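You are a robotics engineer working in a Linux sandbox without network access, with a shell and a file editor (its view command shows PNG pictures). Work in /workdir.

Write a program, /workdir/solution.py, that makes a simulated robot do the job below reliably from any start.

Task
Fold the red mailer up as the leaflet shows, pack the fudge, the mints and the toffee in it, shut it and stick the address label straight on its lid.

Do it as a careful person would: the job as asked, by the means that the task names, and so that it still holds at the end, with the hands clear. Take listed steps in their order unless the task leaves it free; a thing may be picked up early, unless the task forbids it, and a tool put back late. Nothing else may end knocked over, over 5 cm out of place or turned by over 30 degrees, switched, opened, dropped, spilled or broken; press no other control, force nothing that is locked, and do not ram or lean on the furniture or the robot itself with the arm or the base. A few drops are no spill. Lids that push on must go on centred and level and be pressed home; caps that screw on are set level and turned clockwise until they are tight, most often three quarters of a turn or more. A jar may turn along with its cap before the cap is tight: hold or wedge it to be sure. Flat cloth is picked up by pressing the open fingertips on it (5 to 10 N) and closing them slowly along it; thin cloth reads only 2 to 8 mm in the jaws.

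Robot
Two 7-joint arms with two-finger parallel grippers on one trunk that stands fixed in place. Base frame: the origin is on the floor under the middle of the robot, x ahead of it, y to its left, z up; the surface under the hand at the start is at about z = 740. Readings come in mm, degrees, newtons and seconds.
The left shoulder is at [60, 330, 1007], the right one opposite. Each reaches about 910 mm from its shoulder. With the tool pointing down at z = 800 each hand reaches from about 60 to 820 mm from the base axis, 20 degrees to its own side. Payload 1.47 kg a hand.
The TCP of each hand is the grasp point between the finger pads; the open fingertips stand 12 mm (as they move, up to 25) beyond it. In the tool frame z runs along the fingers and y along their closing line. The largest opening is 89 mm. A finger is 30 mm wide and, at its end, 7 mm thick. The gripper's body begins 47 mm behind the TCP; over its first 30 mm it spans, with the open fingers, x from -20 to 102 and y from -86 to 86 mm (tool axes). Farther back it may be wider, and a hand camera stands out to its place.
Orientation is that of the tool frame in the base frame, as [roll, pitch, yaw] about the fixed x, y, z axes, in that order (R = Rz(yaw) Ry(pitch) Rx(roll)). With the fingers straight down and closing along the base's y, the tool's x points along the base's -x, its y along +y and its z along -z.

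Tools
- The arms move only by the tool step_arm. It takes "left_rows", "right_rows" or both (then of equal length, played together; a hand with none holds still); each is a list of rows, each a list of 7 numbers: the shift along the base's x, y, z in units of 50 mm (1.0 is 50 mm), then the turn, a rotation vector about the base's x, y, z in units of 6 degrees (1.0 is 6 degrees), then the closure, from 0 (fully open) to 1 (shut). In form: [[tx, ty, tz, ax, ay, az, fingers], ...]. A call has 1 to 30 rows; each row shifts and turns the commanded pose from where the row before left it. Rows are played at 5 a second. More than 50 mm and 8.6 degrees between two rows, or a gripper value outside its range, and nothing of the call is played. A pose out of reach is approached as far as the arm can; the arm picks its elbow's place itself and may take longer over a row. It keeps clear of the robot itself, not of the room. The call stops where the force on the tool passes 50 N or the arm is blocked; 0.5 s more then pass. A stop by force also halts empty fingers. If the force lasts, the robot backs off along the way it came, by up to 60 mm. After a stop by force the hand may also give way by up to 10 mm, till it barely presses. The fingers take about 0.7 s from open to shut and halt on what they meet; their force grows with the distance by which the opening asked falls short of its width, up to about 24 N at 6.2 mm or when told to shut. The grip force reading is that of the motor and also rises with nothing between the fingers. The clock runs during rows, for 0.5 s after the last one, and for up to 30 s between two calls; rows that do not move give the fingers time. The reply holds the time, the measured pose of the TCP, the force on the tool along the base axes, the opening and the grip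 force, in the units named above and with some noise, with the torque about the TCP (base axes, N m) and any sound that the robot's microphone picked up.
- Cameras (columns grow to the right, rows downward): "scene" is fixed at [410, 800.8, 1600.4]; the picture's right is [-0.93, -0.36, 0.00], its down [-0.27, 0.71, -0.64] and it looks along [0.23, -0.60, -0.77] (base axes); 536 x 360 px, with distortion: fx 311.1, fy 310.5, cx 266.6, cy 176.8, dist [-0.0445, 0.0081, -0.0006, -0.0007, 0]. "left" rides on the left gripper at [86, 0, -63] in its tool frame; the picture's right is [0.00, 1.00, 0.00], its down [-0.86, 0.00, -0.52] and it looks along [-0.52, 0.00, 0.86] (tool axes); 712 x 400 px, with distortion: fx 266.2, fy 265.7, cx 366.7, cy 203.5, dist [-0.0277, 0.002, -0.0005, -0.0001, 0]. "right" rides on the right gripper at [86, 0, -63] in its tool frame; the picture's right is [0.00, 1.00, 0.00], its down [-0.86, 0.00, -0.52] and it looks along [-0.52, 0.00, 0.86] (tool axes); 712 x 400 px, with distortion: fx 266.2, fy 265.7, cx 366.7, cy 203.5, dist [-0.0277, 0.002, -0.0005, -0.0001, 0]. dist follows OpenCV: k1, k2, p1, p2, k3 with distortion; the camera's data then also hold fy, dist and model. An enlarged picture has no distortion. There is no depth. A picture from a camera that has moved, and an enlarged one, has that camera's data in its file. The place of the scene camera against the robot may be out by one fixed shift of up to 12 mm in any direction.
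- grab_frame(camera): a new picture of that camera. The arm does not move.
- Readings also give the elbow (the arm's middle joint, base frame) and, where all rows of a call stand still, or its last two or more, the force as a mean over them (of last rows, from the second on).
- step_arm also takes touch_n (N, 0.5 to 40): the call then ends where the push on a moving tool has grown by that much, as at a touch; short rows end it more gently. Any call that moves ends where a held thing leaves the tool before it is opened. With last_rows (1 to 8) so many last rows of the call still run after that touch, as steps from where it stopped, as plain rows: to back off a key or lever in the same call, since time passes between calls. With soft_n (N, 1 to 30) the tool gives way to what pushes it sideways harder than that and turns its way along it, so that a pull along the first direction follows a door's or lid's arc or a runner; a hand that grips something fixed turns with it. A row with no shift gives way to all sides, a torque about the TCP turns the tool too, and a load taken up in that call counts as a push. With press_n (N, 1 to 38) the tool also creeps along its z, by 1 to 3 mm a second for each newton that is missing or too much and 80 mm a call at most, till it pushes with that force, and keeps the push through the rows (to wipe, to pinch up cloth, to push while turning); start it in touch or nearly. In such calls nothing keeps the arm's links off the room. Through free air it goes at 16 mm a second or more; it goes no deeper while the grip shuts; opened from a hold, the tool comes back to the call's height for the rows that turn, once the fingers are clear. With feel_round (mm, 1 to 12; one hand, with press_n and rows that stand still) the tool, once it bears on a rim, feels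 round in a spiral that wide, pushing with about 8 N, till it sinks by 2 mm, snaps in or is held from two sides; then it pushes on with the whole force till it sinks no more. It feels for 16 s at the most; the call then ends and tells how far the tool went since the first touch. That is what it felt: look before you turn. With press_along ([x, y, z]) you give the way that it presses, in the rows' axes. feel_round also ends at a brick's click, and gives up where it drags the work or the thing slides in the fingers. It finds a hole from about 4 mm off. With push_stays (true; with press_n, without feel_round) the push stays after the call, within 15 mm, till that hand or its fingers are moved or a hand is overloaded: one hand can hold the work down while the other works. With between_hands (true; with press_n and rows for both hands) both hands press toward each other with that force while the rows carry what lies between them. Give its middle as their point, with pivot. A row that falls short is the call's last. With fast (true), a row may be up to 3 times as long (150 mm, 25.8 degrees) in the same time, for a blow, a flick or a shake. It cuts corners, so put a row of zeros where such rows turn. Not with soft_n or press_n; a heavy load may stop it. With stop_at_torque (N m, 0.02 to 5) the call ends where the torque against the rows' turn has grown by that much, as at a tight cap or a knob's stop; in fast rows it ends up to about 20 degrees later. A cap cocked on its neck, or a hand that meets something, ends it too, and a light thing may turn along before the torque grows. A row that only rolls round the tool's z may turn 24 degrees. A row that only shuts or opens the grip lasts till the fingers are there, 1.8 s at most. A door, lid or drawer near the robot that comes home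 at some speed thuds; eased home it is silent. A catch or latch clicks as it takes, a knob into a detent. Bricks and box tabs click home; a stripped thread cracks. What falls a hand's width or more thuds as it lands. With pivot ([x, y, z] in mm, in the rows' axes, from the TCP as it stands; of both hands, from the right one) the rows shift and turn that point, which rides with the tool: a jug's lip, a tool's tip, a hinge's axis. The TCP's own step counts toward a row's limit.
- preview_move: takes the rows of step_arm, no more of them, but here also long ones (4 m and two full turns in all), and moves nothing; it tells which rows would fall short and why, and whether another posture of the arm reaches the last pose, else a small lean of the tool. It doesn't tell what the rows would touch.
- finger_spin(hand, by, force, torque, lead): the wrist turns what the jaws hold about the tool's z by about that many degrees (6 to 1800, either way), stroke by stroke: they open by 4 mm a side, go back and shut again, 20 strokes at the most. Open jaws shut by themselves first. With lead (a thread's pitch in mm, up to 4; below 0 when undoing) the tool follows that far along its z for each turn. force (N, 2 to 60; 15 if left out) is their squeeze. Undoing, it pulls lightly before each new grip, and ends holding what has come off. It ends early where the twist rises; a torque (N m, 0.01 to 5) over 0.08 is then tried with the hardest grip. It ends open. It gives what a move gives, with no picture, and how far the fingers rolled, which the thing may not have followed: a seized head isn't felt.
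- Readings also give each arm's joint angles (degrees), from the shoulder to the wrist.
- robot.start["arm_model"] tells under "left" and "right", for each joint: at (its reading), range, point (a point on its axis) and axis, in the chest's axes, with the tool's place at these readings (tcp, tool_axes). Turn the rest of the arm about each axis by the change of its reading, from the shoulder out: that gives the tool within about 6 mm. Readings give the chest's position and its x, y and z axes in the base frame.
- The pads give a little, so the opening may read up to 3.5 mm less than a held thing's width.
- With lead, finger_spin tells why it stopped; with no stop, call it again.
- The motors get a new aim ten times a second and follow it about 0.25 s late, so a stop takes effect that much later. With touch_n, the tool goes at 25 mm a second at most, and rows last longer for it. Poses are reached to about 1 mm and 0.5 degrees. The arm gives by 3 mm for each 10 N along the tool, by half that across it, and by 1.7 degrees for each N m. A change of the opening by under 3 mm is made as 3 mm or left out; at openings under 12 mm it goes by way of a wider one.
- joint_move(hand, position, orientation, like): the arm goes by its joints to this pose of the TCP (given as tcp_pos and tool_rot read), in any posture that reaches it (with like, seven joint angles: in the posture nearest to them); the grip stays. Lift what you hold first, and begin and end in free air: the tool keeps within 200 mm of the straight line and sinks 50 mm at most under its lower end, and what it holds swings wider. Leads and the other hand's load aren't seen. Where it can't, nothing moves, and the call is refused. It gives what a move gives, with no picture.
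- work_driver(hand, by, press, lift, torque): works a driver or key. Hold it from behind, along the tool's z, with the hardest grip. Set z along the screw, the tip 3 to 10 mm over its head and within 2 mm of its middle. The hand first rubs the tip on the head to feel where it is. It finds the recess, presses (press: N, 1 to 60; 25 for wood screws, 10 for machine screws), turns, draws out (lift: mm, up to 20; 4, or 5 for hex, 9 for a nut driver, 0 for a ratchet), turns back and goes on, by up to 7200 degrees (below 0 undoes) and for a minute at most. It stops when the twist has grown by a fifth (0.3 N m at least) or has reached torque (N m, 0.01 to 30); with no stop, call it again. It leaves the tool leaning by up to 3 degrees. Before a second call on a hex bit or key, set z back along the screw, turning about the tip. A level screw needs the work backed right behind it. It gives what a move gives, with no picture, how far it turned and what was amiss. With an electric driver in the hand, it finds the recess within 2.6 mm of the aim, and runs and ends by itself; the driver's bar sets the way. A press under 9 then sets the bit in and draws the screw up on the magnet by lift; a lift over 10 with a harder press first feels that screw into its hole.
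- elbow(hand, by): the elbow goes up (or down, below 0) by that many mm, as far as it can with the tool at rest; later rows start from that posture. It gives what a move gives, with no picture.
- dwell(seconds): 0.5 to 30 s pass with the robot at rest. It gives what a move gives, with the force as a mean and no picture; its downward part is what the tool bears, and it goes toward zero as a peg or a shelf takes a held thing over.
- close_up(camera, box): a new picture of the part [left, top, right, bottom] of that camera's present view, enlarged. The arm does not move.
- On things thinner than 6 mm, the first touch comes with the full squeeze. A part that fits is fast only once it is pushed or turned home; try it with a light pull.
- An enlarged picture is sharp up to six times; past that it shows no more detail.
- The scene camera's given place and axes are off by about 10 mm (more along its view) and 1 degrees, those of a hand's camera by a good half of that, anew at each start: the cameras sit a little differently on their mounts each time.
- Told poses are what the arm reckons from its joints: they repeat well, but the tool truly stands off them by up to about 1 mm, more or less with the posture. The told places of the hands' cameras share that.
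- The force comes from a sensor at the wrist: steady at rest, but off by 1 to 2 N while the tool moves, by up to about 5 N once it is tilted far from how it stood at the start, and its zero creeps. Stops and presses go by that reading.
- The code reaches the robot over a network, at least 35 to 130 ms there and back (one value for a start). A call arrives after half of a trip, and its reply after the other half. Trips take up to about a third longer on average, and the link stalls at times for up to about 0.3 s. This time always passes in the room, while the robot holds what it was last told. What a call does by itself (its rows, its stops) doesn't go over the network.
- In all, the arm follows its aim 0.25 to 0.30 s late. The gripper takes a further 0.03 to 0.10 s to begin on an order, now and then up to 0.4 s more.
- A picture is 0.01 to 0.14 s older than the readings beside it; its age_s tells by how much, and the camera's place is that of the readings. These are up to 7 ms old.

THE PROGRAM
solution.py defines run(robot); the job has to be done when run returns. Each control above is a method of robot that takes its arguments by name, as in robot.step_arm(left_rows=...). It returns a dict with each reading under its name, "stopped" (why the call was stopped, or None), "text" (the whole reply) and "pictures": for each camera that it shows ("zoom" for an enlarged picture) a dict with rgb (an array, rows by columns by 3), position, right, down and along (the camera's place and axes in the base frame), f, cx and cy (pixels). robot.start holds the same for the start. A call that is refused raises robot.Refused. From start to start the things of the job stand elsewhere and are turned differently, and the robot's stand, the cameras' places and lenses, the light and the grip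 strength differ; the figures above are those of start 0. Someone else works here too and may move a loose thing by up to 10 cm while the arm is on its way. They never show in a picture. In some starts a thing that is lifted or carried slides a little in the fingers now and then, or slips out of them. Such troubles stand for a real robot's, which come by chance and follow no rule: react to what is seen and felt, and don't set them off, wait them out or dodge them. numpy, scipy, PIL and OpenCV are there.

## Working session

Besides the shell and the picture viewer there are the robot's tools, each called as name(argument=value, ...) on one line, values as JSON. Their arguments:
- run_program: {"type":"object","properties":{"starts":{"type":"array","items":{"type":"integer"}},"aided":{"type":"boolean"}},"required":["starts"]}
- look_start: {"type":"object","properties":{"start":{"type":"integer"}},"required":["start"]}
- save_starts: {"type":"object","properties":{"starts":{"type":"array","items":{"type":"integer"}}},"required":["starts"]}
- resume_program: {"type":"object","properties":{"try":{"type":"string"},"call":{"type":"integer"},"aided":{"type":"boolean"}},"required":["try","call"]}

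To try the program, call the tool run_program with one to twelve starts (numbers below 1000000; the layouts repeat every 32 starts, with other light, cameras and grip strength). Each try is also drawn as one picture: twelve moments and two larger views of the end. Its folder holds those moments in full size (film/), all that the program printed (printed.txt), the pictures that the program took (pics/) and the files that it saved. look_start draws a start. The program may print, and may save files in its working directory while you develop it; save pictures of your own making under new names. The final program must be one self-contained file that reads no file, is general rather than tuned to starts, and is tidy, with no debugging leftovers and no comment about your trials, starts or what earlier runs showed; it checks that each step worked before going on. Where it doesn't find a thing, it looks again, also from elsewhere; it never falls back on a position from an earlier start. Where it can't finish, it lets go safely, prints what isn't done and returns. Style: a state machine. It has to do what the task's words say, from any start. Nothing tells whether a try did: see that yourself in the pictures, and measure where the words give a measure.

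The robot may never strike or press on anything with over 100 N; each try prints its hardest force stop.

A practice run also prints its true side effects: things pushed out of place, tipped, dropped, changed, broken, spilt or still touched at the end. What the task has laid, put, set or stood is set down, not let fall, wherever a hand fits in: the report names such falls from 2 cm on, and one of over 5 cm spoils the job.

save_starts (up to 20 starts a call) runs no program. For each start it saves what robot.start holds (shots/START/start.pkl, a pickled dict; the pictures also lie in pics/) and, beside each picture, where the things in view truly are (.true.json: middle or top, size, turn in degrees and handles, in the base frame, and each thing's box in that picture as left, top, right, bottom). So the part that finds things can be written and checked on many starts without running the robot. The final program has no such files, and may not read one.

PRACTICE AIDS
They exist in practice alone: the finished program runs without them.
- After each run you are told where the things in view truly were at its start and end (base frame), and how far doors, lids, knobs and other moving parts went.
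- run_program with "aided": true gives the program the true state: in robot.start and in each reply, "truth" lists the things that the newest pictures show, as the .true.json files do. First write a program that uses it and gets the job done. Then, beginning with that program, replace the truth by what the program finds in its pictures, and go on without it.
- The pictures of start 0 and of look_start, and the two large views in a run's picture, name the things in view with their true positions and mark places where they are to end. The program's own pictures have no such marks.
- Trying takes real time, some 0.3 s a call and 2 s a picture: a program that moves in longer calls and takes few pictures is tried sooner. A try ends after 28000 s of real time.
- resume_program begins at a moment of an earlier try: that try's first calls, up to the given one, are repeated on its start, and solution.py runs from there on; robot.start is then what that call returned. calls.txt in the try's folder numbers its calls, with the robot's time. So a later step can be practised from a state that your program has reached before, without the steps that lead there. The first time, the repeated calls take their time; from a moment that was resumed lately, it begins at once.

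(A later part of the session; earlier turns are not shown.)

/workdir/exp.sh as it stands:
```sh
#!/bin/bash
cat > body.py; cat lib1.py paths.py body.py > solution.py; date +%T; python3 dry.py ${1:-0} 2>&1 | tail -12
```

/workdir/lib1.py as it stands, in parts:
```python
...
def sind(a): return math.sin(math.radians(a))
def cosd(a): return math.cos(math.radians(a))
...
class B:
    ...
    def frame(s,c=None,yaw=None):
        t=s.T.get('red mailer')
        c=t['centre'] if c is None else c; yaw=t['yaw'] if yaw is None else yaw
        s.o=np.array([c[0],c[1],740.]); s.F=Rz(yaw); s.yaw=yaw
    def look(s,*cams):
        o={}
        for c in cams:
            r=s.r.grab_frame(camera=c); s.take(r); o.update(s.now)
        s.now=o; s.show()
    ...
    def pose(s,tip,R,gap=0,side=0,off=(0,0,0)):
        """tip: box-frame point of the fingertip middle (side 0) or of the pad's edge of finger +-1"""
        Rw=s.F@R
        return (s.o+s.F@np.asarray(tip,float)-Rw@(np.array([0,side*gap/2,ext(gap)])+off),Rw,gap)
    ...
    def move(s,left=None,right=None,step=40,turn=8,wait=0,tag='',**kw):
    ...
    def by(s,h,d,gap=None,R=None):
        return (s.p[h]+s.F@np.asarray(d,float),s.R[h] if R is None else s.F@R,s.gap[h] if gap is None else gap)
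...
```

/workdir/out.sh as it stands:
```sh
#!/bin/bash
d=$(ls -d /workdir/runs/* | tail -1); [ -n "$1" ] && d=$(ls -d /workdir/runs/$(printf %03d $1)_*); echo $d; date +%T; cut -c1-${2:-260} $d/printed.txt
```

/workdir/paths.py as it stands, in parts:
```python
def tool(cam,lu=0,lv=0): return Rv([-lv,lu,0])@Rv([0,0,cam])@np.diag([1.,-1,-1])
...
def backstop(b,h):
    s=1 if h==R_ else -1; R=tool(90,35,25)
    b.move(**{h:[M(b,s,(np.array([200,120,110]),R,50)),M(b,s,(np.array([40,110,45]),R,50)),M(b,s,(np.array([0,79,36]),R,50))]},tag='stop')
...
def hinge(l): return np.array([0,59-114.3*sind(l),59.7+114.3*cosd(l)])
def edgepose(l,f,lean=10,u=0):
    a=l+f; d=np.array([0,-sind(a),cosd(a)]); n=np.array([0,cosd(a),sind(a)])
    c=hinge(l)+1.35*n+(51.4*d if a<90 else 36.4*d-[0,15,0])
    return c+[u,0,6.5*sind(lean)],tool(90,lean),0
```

resume_program(try="040_start0", call=266, aided=true)

```text
start 0: the program ran to its end; ended at 509 s after 88 calls; force stops 0; side effects: none; picture: runs/042_start0/film.png
truly, at the start (base frame, mm): red mailer middle [525.0, 89.0, 741.0], turned -85.0 degrees; fudge middle [573.0, 452.0, 749.0], turned 178.0 degrees; red mailer inside top [529.0, 90.0, 743.0], turned -85.0 degrees; mints middle [502.0, 538.0, 749.0], turned -22.0 degrees; toffee middle [504.0, -200.0, 749.0], turned -159.0 degrees; address label middle [749.0, -229.0, 810.0], turned -56.0 degrees; red mailer right wall top middle [540.0, -75.0, 741.0], turned to 0.0 degrees (shut 90.0, open 0.0); red mailer right outer wall middle [537.0, -43.0, 741.0], turned to -0.0 degrees (shut 90.0, open 0.0); red mailer right inner wall middle [543.0, -107.0, 741.0], turned to 0.0 degrees (shut 90.0, open 0.0); red mailer right back ear middle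 [623.0, -28.0, 741.0], turned to 0.0 degrees (shut 90.0, open 0.0); red mailer right front ear middle [450.0, -44.0, 741.0], turned to -0.0 degrees (shut 90.0, open 0.0); red mailer left front ear middle [426.0, 206.0, 741.0], turned to -0.0 degrees (shut 90.0, open 0.0); red mailer right lid wing middle [710.0, -7.0, 741.0], turned to 0.0 degrees (shut 90.0, open 0.0); red mailer back wall middle [612.0, 97.0, 741.0], turned to -0.0 degrees (shut 90.0, open 0.0); red mailer front wall middle [437.0, 81.0, 741.0], turned to 0.0 degrees (shut 90.0, open 0.0); red mailer left inner wall middle [506.0, 285.0, 741.0], turned to 0.0 degrees (shut 90.0, open 0.0)
truly, at the end (base frame, mm): red mailer middle [462.0, 72.0, 741.0], turned -86.0 degrees; fudge middle [460.0, 135.0, 752.0], turned -177.0 degrees; red mailer inside top [466.0, 72.0, 743.0], turned -86.0 degrees; mints middle [463.0, 73.0, 752.0], turned 4.0 degrees; toffee middle [469.0, 13.0, 752.0], turned -175.0 degrees; address label middle [749.0, -229.0, 810.0], turned -56.0 degrees; red mailer left lid wing middle [489.0, 166.0, 857.0], turned to 89.5 degrees (shut 90.0, open 0.0); red mailer right lid wing middle [501.0, -17.0, 857.0], turned to 91.0 degrees (shut 90.0, open 0.0); red mailer tuck flap middle [488.0, 74.0, 920.0], turned to 73.3 degrees (shut 90.0, open 0.0); red mailer left back ear middle [487.0, 174.0, 769.0], turned to 89.5 degrees (shut 90.0, open 0.0); red mailer left wall top middle [455.0, 172.0, 800.0], turned to 81.8 degrees (shut 90.0, open 0.0); red mailer right wall top middle [469.0, -28.0, 800.0], turned to 85.5 degrees (shut 90.0, open 0.0); red mailer left outer wall middle [455.0, 175.0, 771.0], turned to 89.6 degrees (shut 90.0, open 0.0); red mailer lid middle [516.0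, 76.0, 857.0], turned to 2.9 degrees (shut 90.0, open 0.0); red mailer right inner wall middle [468.0, -24.0, 772.0], turned to 93.8 degrees (shut 90.0, open 0.0); red mailer right outer wall middle [469.0, -31.0, 771.0], turned to 89.5 degrees (shut 90.0, open 0.0)
truly, parts that move: red mailer right wall top turns from 90 (shut) to 0 (open) degrees: 0 at the start, 0 to 85.5 on the way, 85.5 at the end; red mailer right outer wall turns from 90 (shut) to 0 (open) degrees: -0 at the start, -0 to 89.5 on the way, 89.5 at the end; red mailer right inner wall turns from 90 (shut) to 0 (open) degrees: 0 at the start, 0 to 93.8 on the way, 93.8 at the end; red mailer right back ear turns from 90 (shut) to 0 (open) degrees: 0 at the start, 0 to 89.5 on the way, 89.5 at the end; red mailer right front ear turns from 90 (shut) to 0 (open) degrees: -0 at the start, -0 to 89.5 on the way, 89.5 at the end; red mailer left front ear turns from 90 (shut) to 0 (open) degrees: -0 at the start, -0 to 89.5 on the way, 89.5 at the end; red mailer right lid wing turns from 90 (shut) to 0 (open) degrees: 0 at the start, 0 to 91 on the way, 91 at the end; red mailer back wall turns from 90 (shut) to 0 (open) degrees: -0 at the start, -0 to 91.3 on the way, 90.7 at the end
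 16.  205.9] F[ 1.6 -1.9  6.6] g0.0
  TRUTH back_wall=89 lid=2 tuck_flap=54 red mailer:[462.0, 72.0, 741.0],-86.0,0
 470.5 e0,75      r [ -0.4  10.5 192. ] F[ 0.4 -1.8  5. ] g0.0
  TRUTH back_wall=89 tuck_flap=73 red mailer:[462.0, 72.0, 742.0],-86.0,0
 472.1 e0,90      r [ -0.5   7.9 178.3] F[ 0.4 -1.5  3.7] g0.0
  TRUTH back_wall=89 tuck_flap=88 red mailer:[462.0, 72.0, 741.0],-86.0,0
 473.6 e0,110     r [ -0.7  10.1 165.8] F[ 1.1 -1.4  4.7] g0.0
  TRUTH back_wall=89 tuck_flap=107 red mailer:[462.0, 72.0, 741.0],-86.0,0
 476.2 stop       l [-0.2 78.8 36.1] F[ 0.1  1.  -0.6] g50.0
 477.9 e10,103    r [ -0.8  -9.  161.9] F[ 0.5 -0.4  3.6] g0.0
  TRUTH back_wall=91 lid=8 tuck_flap=102 red mailer:[462.0, 72.0, 741.0],-86.0,0
 480.1 e25,98     r [ -1.  -35.2 146.8] F[-0.4  0.   2.7] g0.0
  TRUTH back_wall=91 lid=15 tuck_flap=103 red mailer:[462.0, 72.0, 741.0],-86.0,0
 482.4 e40,96     r [ -0.7 -56.2 123.4] F[-0.2 -0.5  0.4] g0.0
  TRUTH back_wall=91 tuck_flap=60 red mailer:[462.0, 72.0, 741.0],-86.0,0
 484.4 e52,100    r [ -0.3 -64.4  99.8] F[-0.1 -0.3  0.8] g0.0
  TRUTH back_wall=91 lid=2 tuck_flap=60 red mailer:[462.0, 72.0, 741.0],-86.0,0
 486.0 e58,107    r [ -1.3 -62.6  88.8] F[ 0.5 -0.9  4.9] g0.0
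  TRUTH back_wall=91 lid=3 tuck_flap=83 red mailer:[462.0, 72.0, 741.0],-86.0,0
 487.4 e61,112    r [ -1.2 -60.3  83.2] F[-0.1 -1.2  6.3] g0.0
  TRUTH back_wall=90 lid=3 tuck_flap=97 red mailer:[462.0, 72.0, 741.0],-86.0,0
 488.8 e65,112    r [ -1.5 -60.   76.8] F[ 0.9 -1.6  8.1] g0.0
  TRUTH back_wall=90 lid=4 tuck_flap=112 red mailer:[462.0, 72.0, 741.0],-86.0,0
 490.2 e69,111    r [ -2.2 -62.   68.9] F[ 0.7 -1.9  7.5] g0.0
  TRUTH back_wall=90 lid=5 tuck_flap=129 red mailer:[462.0, 72.0, 741.0],-86.0,0
 491.6 e72,110    r [ -2.  -64.7  61.9] F[-0.7 -1.8  4.9] g0.0
  TRUTH back_wall=90 lid=4 tuck_flap=135 red mailer:[462.0, 72.0, 741.0],-86.0,0
 493.9 off        r [ -0.6 -84.5  63. ] F[-0.  -0.8  2.6] g0.0
  TRUTH back_wall=90 lid=6 tuck_flap=118 red mailer:[462.0, 72.0, 741.0],-86.0,0
  TRUTH back_wall=90 lid=2 tuck_flap=74 red mailer:[462.0, 72.0, 741.0],-86.0,0
 499.7 shut       r [ -2.3 -35.5  79. ] F[ 0.6 -0.1  3.3] g0.0
  TRUTH back_wall=91 lid=6 tuck_flap=73 red mailer:[462.0, 72.0, 741.0],-86.0,0
  TRUTH back_wall=91 lid=3 tuck_flap=73 red mailer:[462.0, 72.0, 741.0],-86.0,0
  TRUTH Lback_ear=90 Llid_wing=90 Louter_wall=90 Lwall_top=82 lid=3 Rinner_wall=94 Rlid_wing=91 Router_wall=90 Rwall_top=86 tuck_flap=73 red mailer:[462.0, 72.0, 741.0],-86.0,0
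```

```bash
cd /workdir && ./out.sh 42 150 | head -26
```

```text
/workdir/runs/042_start0
20:12:15
ready left [ 117.   -54.5 -107.1   90.7  -12.    89.    15.5] [ 116.9  -54.6 -106.9   90.7  -12.3   89.    15.7] [216.9, 528.0, 1164.0] 448.8
 449.9 kink0      r [ 10.5  59.4 182.8] F[ 0.7 -0.5  3.5] g2.7
  TRUTH back_wall=90 red mailer:[444.0, 70.0, 741.0],-86.0,0
 451.4 kink12     r [ 10.1  62.6 182.7] F[ 0.5 -1.5  3.5] g2.7
  TRUTH back_wall=90 tuck_flap=9 red mailer:[445.0, 70.0, 741.0],-86.0,0
 453.1 kink24     r [  9.4  67.2 182.4] F[ 0.1 -2.3  5.9] g2.7
  TRUTH back_wall=89 tuck_flap=18 red mailer:[450.0, 71.0, 742.0],-86.0,0
 454.6 kink36     r [  9.5  66.1 181.4] F[ 0.1 -1.9  5.2] g3.1
  TRUTH back_wall=89 lid=6 tuck_flap=24 red mailer:[463.0, 72.0, 741.0],-86.0,0
  TRUTH lid=1 tuck_flap=9 red mailer:[462.0, 72.0, 741.0],-86.0,0
  TRUTH back_wall=91 lid=1 tuck_flap=9 red mailer:[462.0, 72.0, 741.0],-86.0,0
 464.1 e0,18      r [ -0.3  44.8 226.2] F[ 0.7 -0.8  2.9] g0.0
  TRUTH back_wall=91 tuck_flap=9 red mailer:[462.0, 72.0, 741.0],-86.0,0
 465.7 e0,30      r [ -0.3  35.6 224.8] F[ 1.5 -0.4  7.8] g0.0
  TRUTH back_wall=91 lid=4 tuck_flap=10 red mailer:[462.0, 72.0, 741.0],-86.0,0
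 467.3 e0,45      r [ -0.4  25.1 221.6] F[ 2.5 -2.6 13.5] g0.0
  TRUTH back_wall=91 lid=5 tuck_flap=19 red mailer:[462.0, 72.0, 741.0],-86.0,0
 468.9 e0,60      r [ -0.4  16.  205.9] F[ 1.6 -1.9  6.6] g0.0
  TRUTH back_wall=89 lid=2 tuck_flap=54 red mailer:[462.0, 72.0, 741.0],-86.0,0
 470.5 e0,75      r [ -0.4  10.5 192. ] F[ 0.4 -1.8  5. ] g0.0
  TRUTH back_wall=89 tuck_flap=73 red mailer:[462.0, 72.0, 742.0],-86.0,0
 472.1 e0,90      r [ -0.5   7.9 178.3] F[ 0.4 -1.5  3.7] g0.0
  TRUTH back_wall=89 tuck_flap=88 red mailer:[462.0, 72.0, 741.0],-86.0,0
 473.6 e0,110     r [ -0.7  10.1 165.8] F[ 1.1 -1.4  4.7] g0.0
```

```bash
cd /workdir && grep -n "" runs/042_start0/calls.txt | sed -n '305,318p' | cut -c1-120
cat >> paths.py <<'E'
def flapface(l,f,r=30,lean=10,u=0):
    a=l+f; d=np.array([0,-sind(a),cosd(a)]); n=np.array([0,cosd(a),sind(a)])
    return hinge(l)+1.35*n+r*d+[u,-15,6.5*sind(lean)],tool(90,lean),0
def lidface(l,s=95,lean=10,u=0):
    d=np.array([0,-sind(l),cosd(l)]); n=np.array([0,cosd(l),sind(l)])
    return hinge(0)-[0,0,114.3]+s*d+1.35*n+[u,15,6.5*sind(lean)],tool(90,lean),0
E
```

```text
305:305 472.1 s grab_frame
306:306 472.2 s grab_frame
307:307 473.6 s step_arm
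308:308 473.7 s grab_frame
309:309 473.8 s grab_frame
310:310 476.2 s step_arm
311:311 477.9 s step_arm
312:312 477.9 s grab_frame
313:313 478.0 s grab_frame
314:314 480.1 s step_arm
315:315 480.1 s grab_frame
316:316 480.2 s grab_frame
317:317 482.4 s step_arm
318:318 482.5 s grab_frame
```

```bash
cd /workdir && ./exp.sh runs/042_start0/state.pkl <<'E'
def go(robot):
    b=B(robot); b.gap[R_]=0; b.frame((462,72),-86.2); b.only=('lid','tuck flap')
    P=lambda p,d=(0,0,0):b.pose(p[0]+d,p[1],p[2])
    b.move(right=[P(edgepose(0,f)) for f in (90,70,50)]+[P(edgepose(0,50),(0,0,15)),P(lidface(0),(0,15,60)),P(lidface(0),(0,10,0))],step=20); b.look('scene')
    b.move(right=[P(lidface(l)) for l in (0,15,30,45,60,72,83)],step=15,wait=3,tag='lid'); b.look('right','scene')
    b.move(right=[P(lidface(l)) for l in (70,55,40)]+[P(flapface(50,60),(0,0,45)),P(flapface(50,60),(0,-3,15))],step=20,wait=1); b.look('right','scene')
    for l,f in ((50,62),(53,75),(55,90),(57,103),(59,110),(63,111),(67,111),(70,111),(73,110)):
        b.move(right=P(flapface(l,f)),step=5,wait=1,tag=f'e{l},{f}'); b.look('right','scene')
    b.move(right=b.by(R_,(0,-20,3)),step=5,wait=3,tag='off'); b.look('right','scene')
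    b.move(right=[b.by(R_,(0,0,70)),b.pose((0,-25,135),tool(90,10),0)],step=20); b.look('right','scene')
    b.move(right=b.pose((0,-30,100),tool(90,10),0),step=20)
    b.move(right=b.pose((0,-35,56),tool(90,10),0),step=5,touch_n=12,tag='shut'); b.look('right','scene')
    b.move(right=[b.by(R_,(0,0,30)),b.by(R_,(100,0,120))],step=20,wait=10); b.look('right','scene')
    b.move(left=[b.by(L,(0,25,0)),b.by(L,(-150,30,90))],wait=10); b.r.dwell(seconds=20); b.only=None; b.look('left','right','scene')
E
```

```text
20:13:44
dry ok: calls 53 clock 547
```

resume_program(try="042_start0", call=310, aided=true)

```text
start 0: the program ran to its end; ended at 538 s after 53 calls; force stops 0; side effects: care box on the floor; picture: runs/043_start0/film.png
truly, at the start (base frame, mm): red mailer middle [525.0, 89.0, 741.0], turned -85.0 degrees; fudge middle [573.0, 452.0, 749.0], turned 178.0 degrees; red mailer inside top [529.0, 90.0, 743.0], turned -85.0 degrees; mints middle [502.0, 538.0, 749.0], turned -22.0 degrees; toffee middle [504.0, -200.0, 749.0], turned -159.0 degrees; address label middle [749.0, -229.0, 810.0], turned -56.0 degrees; red mailer right wall top middle [540.0, -75.0, 741.0], turned to 0.0 degrees (shut 90.0, open 0.0); red mailer right outer wall middle [537.0, -43.0, 741.0], turned to -0.0 degrees (shut 90.0, open 0.0); red mailer right inner wall middle [543.0, -107.0, 741.0], turned to 0.0 degrees (shut 90.0, open 0.0); red mailer right back ear middle [623.0, -28.0, 741.0], turned to 0.0 degrees (shut 90.0, open 0.0); red mailer right front ear middle [450.0, -44.0, 741.0], turned to -0.0 degrees (shut 90.0, open 0.0); red mailer left front ear middle [426.0, 206.0, 741.0], turned to -0.0 degrees (shut 90.0, open 0.0);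 red mailer right lid wing middle [710.0, -7.0, 741.0], turned to 0.0 degrees (shut 90.0, open 0.0); red mailer back wall middle [612.0, 97.0, 741.0], turned to -0.0 degrees (shut 90.0, open 0.0); red mailer front wall middle [437.0, 81.0, 741.0], turned to 0.0 degrees (shut 90.0, open 0.0); red mailer left inner wall middle [506.0, 285.0, 741.0], turned to 0.0 degrees (shut 90.0, open 0.0)
truly, at the end (base frame, mm): address label middle [749.0, -229.0, 810.0], turned -56.0 degrees; mailer leaflet middle [907.0, 414.0, 873.0], turned -99.0 degrees; label stand middle [757.0, -224.0, 775.0], turned -56.0 degrees
truly, parts that move: red mailer right wall top turns from 90 (shut) to 0 (open) degrees: 0 at the start, 0 to 85.5 on the way, 85.5 at the end; red mailer right outer wall turns from 90 (shut) to 0 (open) degrees: -0 at the start, -0 to 89.5 on the way, 89.5 at the end; red mailer right inner wall turns from 90 (shut) to 0 (open) degrees: 0 at the start, 0 to 93.8 on the way, 93.8 at the end; red mailer right back ear turns from 90 (shut) to 0 (open) degrees: 0 at the start, 0 to 89.5 on the way, 89.5 at the end; red mailer right front ear turns from 90 (shut) to 0 (open) degrees: -0 at the start, -0 to -0 on the way, -0 at the end; red mailer left front ear turns from 90 (shut) to 0 (open) degrees: -0 at the start, -0 to -0 on the way, -0 at the end; red mailer right lid wing turns from 90 (shut) to 0 (open) degrees: 0 at the start, 0 to 91 on the way, 90.9 at the end; red mailer back wall turns from 90 (shut) to 0 (open) degrees: -0 at the start, -0 to 91.3 on the way, 91.3 at the end
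  TRUTH tuck_flap=60 red mailer:[462.0, 72.0, 741.0],-86.0,0
 483.2 lid        r [  0.2 -19.8  75.2] F[-0.8  1.1  4.8] g0.0
  TRUTH lid=10 tuck_flap=60 red mailer:[377.0, 71.0, 741.0],-90.0,5
  NOTE ['heard: thud, thud']
  TRUTH  red mailer:[372.0, 75.0, 61.0],-105.0,90
 488.6 e50,62     r [ -0.1 -71.7 123.3] F[-0.1 -0.3  0.4] g0.0
  TRUTH  red mailer:[372.0, 75.0, 61.0],-105.0,90
 490.2 e53,75     r [ -0.1 -72.4 111.7] F[-0.1 -0.4  0.5] g0.0
  TRUTH  red mailer:[372.0, 75.0, 61.0],-105.0,90
 491.8 e55,90     r [ -0.2 -68.8 102.2] F[-0.1 -0.6  0.4] g0.0
  TRUTH  red mailer:[372.0, 75.0, 61.0],-105.0,90
 493.2 e57,103    r [ -0.4 -63.4  94.5] F[-0.1 -0.1  0.4] g0.0
  TRUTH  red mailer:[372.0, 75.0, 61.0],-105.0,90
 494.6 e59,110    r [ -0.2 -60.8  90. ] F[-0.1 -0.1  0.7] g0.0
  TRUTH  red mailer:[372.0, 75.0, 61.0],-105.0,90
 496.0 e63,111    r [ -0.  -62.8  82.5] F[ 0.1 -0.1  0.4] g0.0
  TRUTH  red mailer:[372.0, 75.0, 61.0],-105.0,90
 497.3 e67,111    r [ -0.8 -63.9  75.3] F[ 0.2 -0.1  0.6] g0.0
  TRUTH  red mailer:[372.0, 75.0, 61.0],-105.0,90
 498.9 e70,111    r [ -0.6 -64.2  69.8] F[-0.  -0.1  0.3] g0.0
  TRUTH  red mailer:[372.0, 75.0, 61.0],-105.0,90
 500.2 e73,110    r [ -0.7 -65.1  64.5] F[-0.1 -0.1  0.6] g0.0
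  TRUTH  red mailer:[372.0, 75.0, 61.0],-105.0,90
 502.7 off        r [ -0.2 -84.8  66.8] F[-0.1 -0.2  0.3] g0.0
  TRUTH  red mailer:[372.0, 75.0, 61.0],-105.0,90
  TRUTH  red mailer:[372.0, 75.0, 61.0],-105.0,90
 508.6 shut       r [ -0.5 -35.1  55.6] F[-0.3 -0.2  0.5] g0.0
  TRUTH  red mailer:[372.0, 75.0, 61.0],-105.0,90
  TRUTH  red mailer:[372.0, 75.0, 61.0],-105.0,90
  TRUTH
```

```bash
cd /workdir && ./out.sh 43 150 | head -16
```

```text
/workdir/runs/043_start0
20:17:14
  TRUTH tuck_flap=60 red mailer:[462.0, 72.0, 741.0],-86.0,0
 483.2 lid        r [  0.2 -19.8  75.2] F[-0.8  1.1  4.8] g0.0
  TRUTH lid=10 tuck_flap=60 red mailer:[377.0, 71.0, 741.0],-90.0,5
  NOTE ['heard: thud, thud']
  TRUTH  red mailer:[372.0, 75.0, 61.0],-105.0,90
 488.6 e50,62     r [ -0.1 -71.7 123.3] F[-0.1 -0.3  0.4] g0.0
  TRUTH  red mailer:[372.0, 75.0, 61.0],-105.0,90
 490.2 e53,75     r [ -0.1 -72.4 111.7] F[-0.1 -0.4  0.5] g0.0
  TRUTH  red mailer:[372.0, 75.0, 61.0],-105.0,90
 491.8 e55,90     r [ -0.2 -68.8 102.2] F[-0.1 -0.6  0.4] g0.0
  TRUTH  red mailer:[372.0, 75.0, 61.0],-105.0,90
 493.2 e57,103    r [ -0.4 -63.4  94.5] F[-0.1 -0.1  0.4] g0.0
  TRUTH  red mailer:[372.0, 75.0, 61.0],-105.0,90
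 494.6 e59,110    r [ -0.2 -60.8  90. ] F[-0.1 -0.1  0.7] g0.0
```

```bash
cd /workdir && grep -n "" runs/042_start0/calls.txt | sed -n '283,304p' | cut -d: -f2 | tr '\n' ';'; python3 - <<'E'
s=open('/workdir/paths.py').read()
s=s.replace("(51.4*d if a<90 else 36.4*d-[0,15,0])","(51.4*d+[0,4.4,0] if a<90 else 32*d-[0,15,0])")
open('/workdir/paths.py','w').write(s)
E
./exp.sh runs/042_start0/state.pkl <<'E'
def go(robot):
    b=B(robot); b.gap[R_]=0; b.frame((462,72),-86.2); b.only=('lid','tuck flap')
    P=lambda p,d=(0,0,0):b.pose(p[0]+d,p[1],p[2])
    backstop(b,L)
    b.move(right=P(edgepose(0,10),(0,0,8)))
    b.move(right=[P(edgepose(0,10),(0,0,-2))]+[P(edgepose(0,f),(0,0,-2)) for f in (20,30,45,60,75,88)],step=5,wait=1,tag='crease'); b.look('right','scene')
    for l,f in ((15,90),(30,91),(45,93),(55,97),(58,107),(61,110),(64,110),(67,110),(70,110),(73,110)):
        b.move(right=P(edgepose(l,f)),step=5,wait=1,tag=f'e{l},{f}'); b.look('right')
    b.move(right=b.by(R_,(0,-12,2)),step=5,wait=3,tag='off'); b.look('right','scene')
    b.move(right=[b.by(R_,(0,-5,70)),b.pose((0,-25,135),tool(90,10),0)],step=20); b.look('right','scene')
    b.move(right=b.pose((0,-30,100),tool(90,10),0),step=20)
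    b.move(right=b.pose((0,-35,56),tool(90,10),0),step=5,touch_n=12,tag='shut'); b.look('right','scene')
    b.move(right=[b.by(R_,(0,0,30)),b.by(R_,(100,0,120))],step=20,wait=10); b.look('right','scene')
    b.move(left=[b.by(L,(0,25,0)),b.by(L,(-150,30,90))],wait=10); b.r.dwell(seconds=20); b.only=None; b.look('left','right','scene')
E
```

```text
283 458.7 s step_arm;284 458.8 s grab_frame;285 458.8 s grab_frame;286 461.7 s step_arm;287 461.8 s grab_frame;288 461.8 s grab_frame;289 464.1 s step_arm;290 464.2 s grab_frame;291 464.2 s grab_frame;292 465.7 s step_arm;293 465.8 s grab_frame;294 465.8 s grab_frame;295 467.3 s step_arm;296 467.3 s grab_frame;297 467.4 s grab_frame;298 468.9 s step_arm;299 468.9 s grab_frame;300 469.0 s grab_frame;301 470.5 s step_arm;302 470.5 s grab_frame;303 470.6 s grab_frame;304 472.1 s step_arm;20:17:47
dry ok: calls 43 clock 548
```

resume_program(try="042_start0", call=286, aided=true)

```text
start 0: the program ran to its end; ended at 523 s after 43 calls; force stops 0; side effects: none; picture: runs/044_start0/film.png
truly, at the start (base frame, mm): red mailer middle [525.0, 89.0, 741.0], turned -85.0 degrees; fudge middle [573.0, 452.0, 749.0], turned 178.0 degrees; red mailer inside top [529.0, 90.0, 743.0], turned -85.0 degrees; mints middle [502.0, 538.0, 749.0], turned -22.0 degrees; toffee middle [504.0, -200.0, 749.0], turned -159.0 degrees; address label middle [749.0, -229.0, 810.0], turned -56.0 degrees; red mailer right wall top middle [540.0, -75.0, 741.0], turned to 0.0 degrees (shut 90.0, open 0.0); red mailer right outer wall middle [537.0, -43.0, 741.0], turned to -0.0 degrees (shut 90.0, open 0.0); red mailer right inner wall middle [543.0, -107.0, 741.0], turned to 0.0 degrees (shut 90.0, open 0.0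); red mailer right back ear middle [623.0, -28.0, 741.0], turned to 0.0 degrees (shut 90.0, open 0.0); red mailer right front ear middle [450.0, -44.0, 741.0], turned to -0.0 degrees (shut 90.0, open 0.0); red mailer left front ear middle [426.0, 206.0, 741.0], turned to -0.0 degrees (shut 90.0, open 0.0); red mailer right lid wing middle [710.0, -7.0, 741.0], turned to 0.0 degrees (shut 90.0, open 0.0); red mailer back wall middle [612.0, 97.0, 741.0], turned to -0.0 degrees (shut 90.0, open 0.0); red mailer front wall middle [437.0, 81.0, 741.0], turned to 0.0 degrees (shut 90.0, open 0.0); red mailer left inner wall middle [506.0, 285.0, 741.0], turned to 0.0 degrees (shut 90.0, open 0.0)
truly, at the end (base frame, mm): red mailer middle [464.0, 68.0, 741.0], turned -82.0 degrees; fudge middle [459.0, 132.0, 752.0], turned -173.0 degrees; mints middle [465.0, 69.0, 752.0], turned 8.0 degrees; toffee middle [476.0, 9.0, 752.0], turned -171.0 degrees; address label middle [749.0, -229.0, 810.0], turned -56.0 degrees; red mailer tuck flap middle [443.0, 65.0, 901.0], turned to 58.2 degrees (shut 90.0, open 0.0); red mailer right lid wing middle [490.0, -21.0, 841.0], turned to 90.9 degrees (shut 90.0, open 0.0); red mailer left lid wing middle [463.0, 161.0, 841.0], turned to 89.5 degrees (shut 90.0, open 0.0); red mailer right wall top middle [479.0, -31.0, 800.0], turned to 85.5 degrees (shut 90.0, open 0.0); red mailer lid middle [496.0, 73.0, 850.0], turned to 29.8 degrees (shut 90.0, open 0.0); red mailer left back ear middle [482.0, 172.0, 770.0], turned to 89.5 degrees (shut 90.0, open 0.0); red mailer left wall top middle [449.0, 167.0, 800.0], turned to 81.9 degrees (shut 90.0, open 0.0); red mailer right inner wall middle [478.0, -27.0, 772.0], turned to 93.8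 degrees (shut 90.0, open 0.0); red mailer right outer wall middle [479.0, -34.0, 771.0], turned to 89.5 degrees (shut 90.0, open 0.0); red mailer left outer wall middle [449.0, 170.0, 771.0], turned to 89.6 degrees (shut 90.0, open 0.0); red mailer right back ear middle [512.0, -26.0, 770.0], turned to 89.5 degrees (shut 90.0, open 0.0)
truly, parts that move: red mailer right wall top turns from 90 (shut) to 0 (open) degrees: 0 at the start, 0 to 85.5 on the way, 85.5 at the end; red mailer right outer wall turns from 90 (shut) to 0 (open) degrees: -0 at the start, -0 to 89.5 on the way, 89.5 at the end; red mailer right inner wall turns from 90 (shut) to 0 (open) degrees: 0 at the start, 0 to 93.8 on the way, 93.8 at the end; red mailer right back ear turns from 90 (shut) to 0 (open) degrees: 0 at the start, 0 to 89.5 on the way, 89.5 at the end; red mailer right front ear turns from 90 (shut) to 0 (open) degrees: -0 at the start, -0 to -0 on the way, -0 at the end; red mailer left front ear turns from 90 (shut) to 0 (open) degrees: -0 at the start, -0 to -0 on the way, -0 at the end; red mailer right lid wing turns from 90 (shut) to 0 (open) degrees: 0 at the start, 0 to 91 on the way, 90.9 at the end; red mailer back wall turns from 90 (shut) to 0 (open) degrees: -0 at the start, -0 to 91.3 on the way, 89 at the end
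 464.1 stop       l [ 0.  78.6 35.8] F[ 0.   0.5 -0.3] g50.0
 469.4 crease     r [ -0.5  11.7 178.4] F[ 1.3 -1.7  3.9] g0.0
  TRUTH lid=4 tuck_flap=84 red mailer:[462.0, 72.0, 741.0],-86.0,0
 471.8 e15,90     r [ -0.8 -15.8 167.4] F[ 1.3 -0.6  5.4] g0.0
  TRUTH lid=16 tuck_flap=81 red mailer:[462.0, 72.0, 741.0],-86.0,0
 474.1 e30,91     r [ -0.7 -41.5 146.8] F[ 2.1 -2.2  5. ] g0.0
  TRUTH lid=32 tuck_flap=85 red mailer:[462.0, 72.0, 741.0],-86.0,0
 476.4 e45,93     r [ -1.9 -61.  120.5] F[ 0.6 -2.9  4.1] g0.0
  TRUTH lid=47 tuck_flap=84 red mailer:[463.0, 73.0, 741.0],-86.0,0
 478.3 e55,97     r [ -2.  -68.8 100.3] F[-0.4 -3.7  3.9] g0.0
  TRUTH lid=58 tuck_flap=86 red mailer:[464.0, 73.0, 741.0],-86.0,0
 479.6 e58,107    r [ -1.6 -65.9  91.4] F[ 0.7 -5.7  3.6] g0.0
  TRUTH lid=62 tuck_flap=95 red mailer:[464.0, 73.0, 741.0],-86.0,0
 480.9 e61,110    r [ -1.9 -65.3  86.9] F[ 0.9 -5.9  5.4] g0.0
  TRUTH lid=64 tuck_flap=99 red mailer:[465.0, 73.0, 741.0],-86.0,0
 482.2 e64,110    r [ -2.7 -66.9  80.5] F[ 0.5 -6.4  6. ] g0.0
  TRUTH lid=64 tuck_flap=99 red mailer:[465.0, 73.0, 741.0],-86.0,0
 483.6 e67,110    r [ -2.7 -68.   76.1] F[-0.4 -6.1  6.1] g0.0
  TRUTH lid=64 tuck_flap=100 red mailer:[465.0, 73.0, 741.0],-86.0,0
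 484.9 e70,110    r [ -1.6 -67.4  68.5] F[-1.2 -3.1  2.7] g0.0
  TRUTH lid=64 tuck_flap=104 red mailer:[465.0, 73.0, 741.0],-86.0,0
 486.2 e73,110    r [ -1.8 -67.1  62.5] F[-1.1 -3.1  2.1] g0.0
  TRUTH lid=66 tuck_flap=104 red mailer:[465.0, 73.0, 741.0],-86.0,0
 488.1 off        r [ -0.9 -77.9  64.4] F[ 0.5 -1.6  1.7] g0.0
  TRUTH lid=63 tuck_flap=95 red mailer:[463.0, 72.0, 741.0],-85.0,0
  TRUTH lid=32 tuck_flap=113 red mailer:[464.0, 72.0, 744.0],-85.0,3
 494.0 shut       r [ -1.4 -35.6  58.8] F[ 1.9 -6.   6.9] g0.0
  TRUTH lid=46 tuck_flap=134 red mailer:[464.0, 72.0, 747.0],-85.0,5
  TRUTH lid=30 tuck_flap=58 red mailer:[464.0, 68.0, 741.0],-82.0,0
  TRUTH Lback_ear=90 Llid_wing=90 Louter_wall=90 Lwall_top=82 lid=30 Rback_ear=90 Rinner_wall=94 Rlid_wing=91 Router_wall=90 Rwall_top=86 tuck_flap=58 red mailer:[464.0, 68.0, 741.0],-82.0,0
```

```bash
cd /workdir && ./out.sh 44 150 | head -12
```

```text
/workdir/runs/044_start0
20:21:01
 464.1 stop       l [ 0.  78.6 35.8] F[ 0.   0.5 -0.3] g50.0
 469.4 crease     r [ -0.5  11.7 178.4] F[ 1.3 -1.7  3.9] g0.0
  TRUTH lid=4 tuck_flap=84 red mailer:[462.0, 72.0, 741.0],-86.0,0
 471.8 e15,90     r [ -0.8 -15.8 167.4] F[ 1.3 -0.6  5.4] g0.0
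  TRUTH lid=16 tuck_flap=81 red mailer:[462.0, 72.0, 741.0],-86.0,0
 474.1 e30,91     r [ -0.7 -41.5 146.8] F[ 2.1 -2.2  5. ] g0.0
  TRUTH lid=32 tuck_flap=85 red mailer:[462.0, 72.0, 741.0],-86.0,0
 476.4 e45,93     r [ -1.9 -61.  120.5] F[ 0.6 -2.9  4.1] g0.0
  TRUTH lid=47 tuck_flap=84 red mailer:[463.0, 73.0, 741.0],-86.0,0
 478.3 e55,97     r [ -2.  -68.8 100.3] F[-0.4 -3.7  3.9] g0.0
```

```bash
cd /workdir && ./exp.sh runs/042_start0/state.pkl <<'E'
def go(robot):
    b=B(robot); b.gap[R_]=0; b.frame((462,72),-86.2); b.only=('lid','tuck flap')
    P=lambda p,d=(0,0,0):b.pose(p[0]+d,p[1],p[2])
    backstop(b,L)
    b.move(right=P(edgepose(0,10),(0,0,8)))
    b.move(right=[P(edgepose(0,10),(0,0,-2))]+[P(edgepose(0,f),(0,0,-2)) for f in (20,30,45,60,75,88)]+[P(edgepose(l,f)) for l,f in ((15,90),(30,90),(45,85),(60,78))],step=6,wait=1,tag='crease'); b.look('right')
    for l,f in ((72,72),(80,68),(84,66),(70,70),(55,80),(53,100),(53,114),(57,120),(61,120),(65,120),(69,120),(72,120),(74,120)):
        b.move(right=P(edgepose(l,f)),step=5,wait=1,tag=f'e{l},{f}'); b.look('right')
    b.move(right=b.by(R_,(0,-9,0)),step=3,wait=3,tag='off'); b.look('right')
    b.move(right=b.by(R_,(0,-12,0)),step=3,wait=3,tag='off'); b.look('right')
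    b.move(right=[b.by(R_,(0,-15,0)),b.by(R_,(0,-15,70))],step=20); b.look('right')
    if b.now['red mailer lid']['now']<64: return
    b.move(right=b.pose((0,-25,135),tool(90,10),0),step=20); b.look('right')
    b.move(right=b.pose((0,-30,100),tool(90,10),0),step=20)
    b.move(right=b.pose((0,-35,54),tool(90,10),0),step=5,touch_n=12,tag='shut'); b.look('right')
    b.move(right=[b.by(R_,(0,0,30)),b.by(R_,(100,0,120))],step=20,wait=10); b.look('right','scene')
    b.move(left=[b.by(L,(0,25,0)),b.by(L,(-150,30,90))],wait=10); b.r.dwell(seconds=20); b.only=None; b.look('left','right','scene')
E
```

```text
20:22:29
dry ok: calls 37 clock 546
```

resume_program(try="042_start0", call=286, aided=true)

```text
start 0: the program ran to its end; ended at 501 s after 37 calls; force stops 0; side effects: none; picture: runs/045_start0/film.png
truly, at the start (base frame, mm): red mailer middle [525.0, 89.0, 741.0], turned -85.0 degrees; fudge middle [573.0, 452.0, 749.0], turned 178.0 degrees; red mailer inside top [529.0, 90.0, 743.0], turned -85.0 degrees; mints middle [502.0, 538.0, 749.0], turned -22.0 degrees; toffee middle [504.0, -200.0, 749.0], turned -159.0 degrees; address label middle [749.0, -229.0, 810.0], turned -56.0 degrees; red mailer right wall top middle [540.0, -75.0, 741.0], turned to 0.0 degrees (shut 90.0, open 0.0); red mailer right outer wall middle [537.0, -43.0, 741.0], turned to -0.0 degrees (shut 90.0, open 0.0); red mailer right inner wall middle [543.0, -107.0, 741.0], turned to 0.0 degrees (shut 90.0, open 0.0); red mailer right back ear middle [623.0, -28.0, 741.0], turned to 0.0 degrees (shut 90.0, open 0.0); red mailer right front ear middle [450.0, -44.0, 741.0], turned to -0.0 degrees (shut 90.0, open 0.0); red mailer left front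 ear middle [426.0, 206.0, 741.0], turned to -0.0 degrees (shut 90.0, open 0.0); red mailer right lid wing middle [710.0, -7.0, 741.0], turned to 0.0 degrees (shut 90.0, open 0.0); red mailer back wall middle [612.0, 97.0, 741.0], turned to -0.0 degrees (shut 90.0, open 0.0); red mailer front wall middle [437.0, 81.0, 741.0], turned to 0.0 degrees (shut 90.0, open 0.0); red mailer left inner wall middle [506.0, 285.0, 741.0], turned to 0.0 degrees (shut 90.0, open 0.0)
truly, at the end (base frame, mm): red mailer middle [460.0, 72.0, 741.0], turned -85.0 degrees; fudge middle [453.0, 135.0, 752.0], turned -176.0 degrees; mints middle [455.0, 73.0, 752.0], turned 4.0 degrees; address label middle [749.0, -229.0, 810.0], turned -56.0 degrees; red mailer back wall middle [518.0, 77.0, 771.0], turned to 91.2 degrees (shut 90.0, open 0.0); red mailer tuck flap middle [399.0, 67.0, 863.0], turned to 40.3 degrees (shut 90.0, open 0.0); red mailer lid middle [471.0, 73.0, 833.0], turned to 53.5 degrees (shut 90.0, open 0.0); red mailer left lid wing middle [450.0, 164.0, 816.0], turned to 89.5 degrees (shut 90.0, open 0.0); red mailer left wall top middle [452.0, 172.0, 800.0], turned to 81.9 degrees (shut 90.0, open 0.0); red mailer front wall middle [402.0, 67.0, 770.0], turned to 90.6 degrees (shut 90.0, open 0.0); red mailer left outer wall middle [452.0, 175.0, 771.0], turned to 89.6 degrees (shut 90.0, open 0.0); red mailer right lid wing middle [465.0, -19.0, 816.0], turned to 91.0 degrees (shut 90.0, open 0.0); red mailer right outer wall middle [469.0, -31.0, 771.0], turned to 89.5 degrees (shut 90.0, open 0.0); label stand middle [757.0, -224.0, 775.0], turned -56.0 degrees
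truly, parts that move: red mailer right wall top turns from 90 (shut) to 0 (open) degrees: 0 at the start, 0 to 85.5 on the way, 85.5 at the end; red mailer right outer wall turns from 90 (shut) to 0 (open) degrees: -0 at the start, -0 to 89.5 on the way, 89.5 at the end; red mailer right inner wall turns from 90 (shut) to 0 (open) degrees: 0 at the start, 0 to 93.8 on the way, 93.8 at the end; red mailer right back ear turns from 90 (shut) to 0 (open) degrees: 0 at the start, 0 to 0 on the way, 0 at the end; red mailer right front ear turns from 90 (shut) to 0 (open) degrees: -0 at the start, -0 to -0 on the way, -0 at the end; red mailer left front ear turns from 90 (shut) to 0 (open) degrees: -0 at the start, -0 to -0 on the way, -0 at the end; red mailer right lid wing turns from 90 (shut) to 0 (open) degrees: 0 at the start, 0 to 91 on the way, 91 at the end; red mailer back wall turns from 90 (shut) to 0 (open) degrees: -0 at the start, -0 to 91.3 on the way, 91.2 at the end
 464.1 stop       l [ 0.  78.6 35.8] F[ 0.   0.5 -0.3] g50.0
 474.7 crease     r [ -1. -78.  96.] F[-0.7 -2.6  2.3] g0.0
  TRUTH lid=63 tuck_flap=67 red mailer:[463.0, 72.0, 741.0],-86.0,0
 476.8 e72,72     r [ -0.5 -84.4  71.3] F[-0.9 -1.6  1.8] g0.0
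  TRUTH lid=75 tuck_flap=61 red mailer:[463.0, 72.0, 741.0],-86.0,0
 478.5 e80,68     r [ -0.4 -86.2  54.7] F[-0.4 -1.   1.8] g0.0
  TRUTH lid=83 tuck_flap=57 red mailer:[464.0, 72.0, 741.0],-86.0,0
 479.8 e84,66     r [ -0.7 -86.4  47.2] F[-0.  -1.9  3.7] g0.0
  TRUTH lid=85 tuck_flap=59 red mailer:[464.0, 72.0, 741.0],-86.0,0
 482.1 e70,70     r [ -0.2 -85.   76.7] F[ 0.3 -2.9  1.2] g0.0
  TRUTH lid=73 tuck_flap=57 red mailer:[464.0, 72.0, 741.0],-85.0,0
 484.4 e55,80     r [ -0.2 -72.6 105.3] F[ 0.1 -1.9  1.3] g0.0
  TRUTH lid=63 tuck_flap=53 red mailer:[464.0, 72.0, 741.0],-85.0,0
 485.9 e53,100    r [ -1.  -63.2 103.1] F[-0.5 -3.3  2.3] g0.0
  TRUTH lid=68 tuck_flap=46 red mailer:[464.0, 72.0, 741.0],-85.0,0
 487.2 e53,114    r [  0.3 -54.9  99.8] F[0.  0.1 1.2] g0.0
  TRUTH lid=70 tuck_flap=45 red mailer:[463.0, 72.0, 741.0],-85.0,0
 488.6 e57,120    r [ -0.3 -54.2  92. ] F[-0.5  0.1  1.4] g0.0
  TRUTH lid=74 tuck_flap=45 red mailer:[463.0, 72.0, 741.0],-85.0,0
 489.9 e61,120    r [ -0.2 -55.8  85.2] F[-0.7  0.   1.6] g0.0
  TRUTH lid=77 tuck_flap=45 red mailer:[463.0, 72.0, 741.0],-85.0,0
 491.2 e65,120    r [ -0.  -57.4  77.8] F[-0.4 -0.5  1.9] g0.0
  TRUTH lid=81 tuck_flap=45 red mailer:[463.0, 72.0, 741.0],-85.0,0
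 492.5 e69,120    r [  0.3 -58.1  71. ] F[-1.   0.4  1.8] g0.0
  TRUTH lid=84 tuck_flap=45 red mailer:[463.0, 72.0, 741.0],-85.0,0
 493.8 e72,120    r [  0.3 -58.5  66.5] F[ 0.5 -1.6  4.7] g0.0
  TRUTH lid=86 tuck_flap=41 red mailer:[463.0, 72.0, 741.0],-85.0,0
 494.9 e74,120    r [  0.3 -58.6  65.8] F[ 2.5 -2.8  9.3] g0.0
  TRUTH lid=87 tuck_flap=36 red mailer:[463.0, 72.0, 741.0],-85.0,0
 496.8 off        r [ -0.  -63.8  65.7] F[0.4 2.8 7. ] g0.0
  TRUTH lid=87 tuck_flap=36 red mailer:[462.0, 72.0, 745.0],-85.0,3
 498.9 off        r [ -0.4 -76.7  66. ] F[0.6 1.9 7.3] g0.0
  TRUTH lid=87 tuck_flap=36 red mailer:[459.0, 72.0, 753.0],-85.0,12
  TRUTH lid=54 tuck_flap=40 red mailer:[460.0, 72.0, 741.0],-85.0,0
```

```bash
cd /workdir && ./exp.sh runs/042_start0/state.pkl <<'E'
def go(robot):
    b=B(robot); b.gap[R_]=0; b.frame((462,72),-86.2); b.only=('lid','tuck flap')
    P=lambda p,d=(0,0,0):b.pose(p[0]+d,p[1],p[2])
    backstop(b,L)
    b.move(right=P(edgepose(0,10),(0,0,8)))
    b.move(right=[P(edgepose(0,10),(0,0,-2))]+[P(edgepose(0,f),(0,0,-2)) for f in (20,30,45,60,75,88)]+[P(edgepose(l,f)) for l,f in ((15,92),(30,95),(45,100),(52,108))],step=6,wait=1,tag='crease'); b.look('right')
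    for l,f in ((55,116),(59,119),(63,120),(67,121),(71,122),(73,123)):
        b.move(right=P(edgepose(l,f)),step=5,wait=1,tag=f'e{l},{f}'); b.look('right')
    b.move(right=b.by(R_,(0,-9,0)),step=3,wait=3,tag='off'); b.look('right')
    b.move(right=b.by(R_,(0,-12,0)),step=3,wait=3,tag='off'); b.look('right')
    b.move(right=[b.by(R_,(0,-15,0)),b.by(R_,(0,-15,70))],step=20); b.look('right')
    if b.now['red mailer lid']['now']<64: return
    b.move(right=b.pose((0,-25,135),tool(90,10),0),step=20); b.look('right')
    b.move(right=b.pose((0,-30,100),tool(90,10),0),step=20)
    b.move(right=b.pose((0,-35,54),tool(90,10),0),step=5,touch_n=12,tag='shut'); b.look('right')
    b.move(right=[b.by(R_,(0,0,30)),b.by(R_,(100,0,120))],step=20,wait=10); b.look('right','scene')
    b.move(left=[b.by(L,(0,25,0)),b.by(L,(-150,30,90))],wait=10); b.r.dwell(seconds=20); b.only=None; b.look('left','right','scene')
E
```

```text
20:25:39
dry ok: calls 23 clock 534
```

resume_program(try="042_start0", call=286, aided=true)

```text
start 0: the program ran to its end; ended at 522 s after 36 calls; force stops 0; side effects: none; picture: runs/046_start0/film.png
truly, at the start (base frame, mm): red mailer middle [525.0, 89.0, 741.0], turned -85.0 degrees; fudge middle [573.0, 452.0, 749.0], turned 178.0 degrees; red mailer inside top [529.0, 90.0, 743.0], turned -85.0 degrees; mints middle [502.0, 538.0, 749.0], turned -22.0 degrees; toffee middle [504.0, -200.0, 749.0], turned -159.0 degrees; address label middle [749.0, -229.0, 810.0], turned -56.0 degrees; red mailer right wall top middle [540.0, -75.0, 741.0], turned to 0.0 degrees (shut 90.0, open 0.0); red mailer right outer wall middle [537.0, -43.0, 741.0], turned to -0.0 degrees (shut 90.0, open 0.0); red mailer right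 inner wall middle [543.0, -107.0, 741.0], turned to 0.0 degrees (shut 90.0, open 0.0); red mailer right back ear middle [623.0, -28.0, 741.0], turned to 0.0 degrees (shut 90.0, open 0.0); red mailer right front ear middle [450.0, -44.0, 741.0], turned to -0.0 degrees (shut 90.0, open 0.0); red mailer left front ear middle [426.0, 206.0, 741.0], turned to -0.0 degrees (shut 90.0, open 0.0); red mailer right lid wing middle [710.0, -7.0, 741.0], turned to 0.0 degrees (shut 90.0, open 0.0); red mailer back wall middle [612.0, 97.0, 741.0], turned to -0.0 degrees (shut 90.0, open 0.0); red mailer front wall middle [437.0, 81.0, 741.0], turned to 0.0 degrees (shut 90.0, open 0.0); red mailer left inner wall middle [506.0, 285.0, 741.0], turned to 0.0 degrees (shut 90.0, open 0.0)
truly, at the end (base frame, mm): red mailer middle [463.0, 72.0, 741.0], turned -84.0 degrees; address label middle [749.0, -229.0, 810.0], turned -56.0 degrees; red mailer right wall top middle [474.0, -27.0, 800.0], turned to 85.5 degrees (shut 90.0, open 0.0); red mailer left back ear middle [485.0, 175.0, 769.0], turned to 89.5 degrees (shut 90.0, open 0.0); red mailer left wall top middle [453.0, 172.0, 800.0], turned to 81.8 degrees (shut 90.0, open 0.0); red mailer right lid wing middle [473.0, -19.0, 776.0], turned to 91.0 degrees (shut 90.0, open 0.0); red mailer right inner wall middle [473.0, -23.0, 772.0], turned to 93.8 degrees (shut 90.0, open 0.0); red mailer right outer wall middle [474.0, -31.0, 771.0], turned to 89.5 degrees (shut 90.0, open 0.0); red mailer left outer wall middle [452.0, 175.0, 771.0], turned to 89.6 degrees (shut 90.0, open 0.0); red mailer left lid wing middle [454.0, 164.0, 776.0], turned to 89.5 degrees (shut 90.0, open 0.0); red mailer left inner wall middle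 [453.0, 168.0, 772.0], turned to 97.4 degrees (shut 90.0, open 0.0); red mailer lid middle [464.0, 72.0, 797.0], turned to 91.5 degrees (shut 90.0, open 0.0); red mailer front wall middle [404.0, 66.0, 770.0], turned to 89.6 degrees (shut 90.0, open 0.0); red mailer tuck flap middle [407.0, 66.0, 769.0], turned to 88.0 degrees (shut 90.0, open 0.0); red mailer back wall middle [521.0, 79.0, 771.0], turned to 90.8 degrees (shut 90.0, open 0.0); mailer leaflet middle [907.0, 414.0, 873.0], turned -99.0 degrees
truly, parts that move: red mailer right wall top turns from 90 (shut) to 0 (open) degrees: 0 at the start, 0 to 85.5 on the way, 85.5 at the end; red mailer right outer wall turns from 90 (shut) to 0 (open) degrees: -0 at the start, -0 to 89.5 on the way, 89.5 at the end; red mailer right inner wall turns from 90 (shut) to 0 (open) degrees: 0 at the start, 0 to 93.8 on the way, 93.8 at the end; red mailer right back ear turns from 90 (shut) to 0 (open) degrees: 0 at the start, 0 to 89.5 on the way, 89.5 at the end; red mailer right front ear turns from 90 (shut) to 0 (open) degrees: -0 at the start, -0 to -0 on the way, -0 at the end; red mailer left front ear turns from 90 (shut) to 0 (open) degrees: -0 at the start, -0 to -0 on the way, -0 at the end; red mailer right lid wing turns from 90 (shut) to 0 (open) degrees: 0 at the start, 0 to 91 on the way, 91 at the end; red mailer back wall turns from 90 (shut) to 0 (open) degrees: -0 at the start, -0 to 91.3 on the way, 90.8 at the end
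 464.1 stop       l [ 0.  78.6 35.8] F[ 0.   0.5 -0.3] g50.0
 474.1 crease     r [ -2.1 -61.5 102.3] F[-0.2 -5.5  4.3] g0.0
  TRUTH lid=55 tuck_flap=99 red mailer:[464.0, 73.0, 741.0],-86.0,0
 475.4 e55,116    r [ -1.9 -59.5  95.8] F[ 0.8 -5.8  4.2] g0.0
  TRUTH lid=58 tuck_flap=107 red mailer:[464.0, 73.0, 741.0],-86.0,0
 476.7 e59,119    r [ -1.8 -60.6  87.8] F[ 0.5 -6.   3.8] g0.0
  TRUTH lid=63 tuck_flap=110 red mailer:[464.0, 73.0, 741.0],-86.0,0
 478.0 e63,120    r [ -1.9 -61.5  80.9] F[ 0.1 -5.7  3.2] g0.0
  TRUTH lid=66 tuck_flap=111 red mailer:[465.0, 73.0, 741.0],-85.0,0
 479.3 e67,121    r [ -2.  -61.7  73.8] F[ 0.7 -6.7  3.4] g0.0
  TRUTH lid=70 tuck_flap=110 red mailer:[465.0, 73.0, 741.0],-85.0,0
 480.6 e71,122    r [ -1.5 -62.4  66.1] F[ 0.5 -7.4  2.9] g0.0
  TRUTH lid=74 tuck_flap=106 red mailer:[466.0, 74.0, 741.0],-85.0,0
 481.7 e73,123    r [ -1.7 -62.4  63. ] F[ 1.5 -8.1  3. ] g0.0
  TRUTH lid=76 tuck_flap=105 red mailer:[467.0, 74.0, 742.0],-85.0,0
 483.6 off        r [ -0.8 -67.4  63.8] F[ 0.1 -2.3  0.6] g0.0
  TRUTH lid=75 tuck_flap=100 red mailer:[465.0, 73.0, 741.0],-84.0,0
 485.8 off        r [ -0.8 -78.9  63. ] F[-0.  -0.2  0.3] g0.0
  TRUTH lid=75 tuck_flap=100 red mailer:[463.0, 72.0, 741.0],-84.0,0
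  TRUTH lid=75 tuck_flap=100 red mailer:[463.0, 72.0, 741.0],-84.0,0
  TRUTH lid=75 tuck_flap=100 red mailer:[463.0, 72.0, 741.0],-84.0,0
 492.7 shut       r [ -0.3 -34.2  58.4] F[ 1.2 -1.2  8.6] g0.0
  TRUTH lid=92 tuck_flap=88 red mailer:[463.0, 72.0, 741.0],-84.0,0
  TRUTH lid=92 tuck_flap=88 red mailer:[463.0, 72.0, 741.0],-84.0,0
  TRUTH back_wall=91 front_wall=90 Lback_ear=90 Linner_wall=97 Llid_wing=90 Louter_wall=90 Lwall_top=82 lid=92 Rinner_wall=94 Rlid_wing=91 Router_wall=90 Rwall_top=86 tuck_flap=88 red mailer:[463.0, 72.0, 741.0],-84.0,0
```

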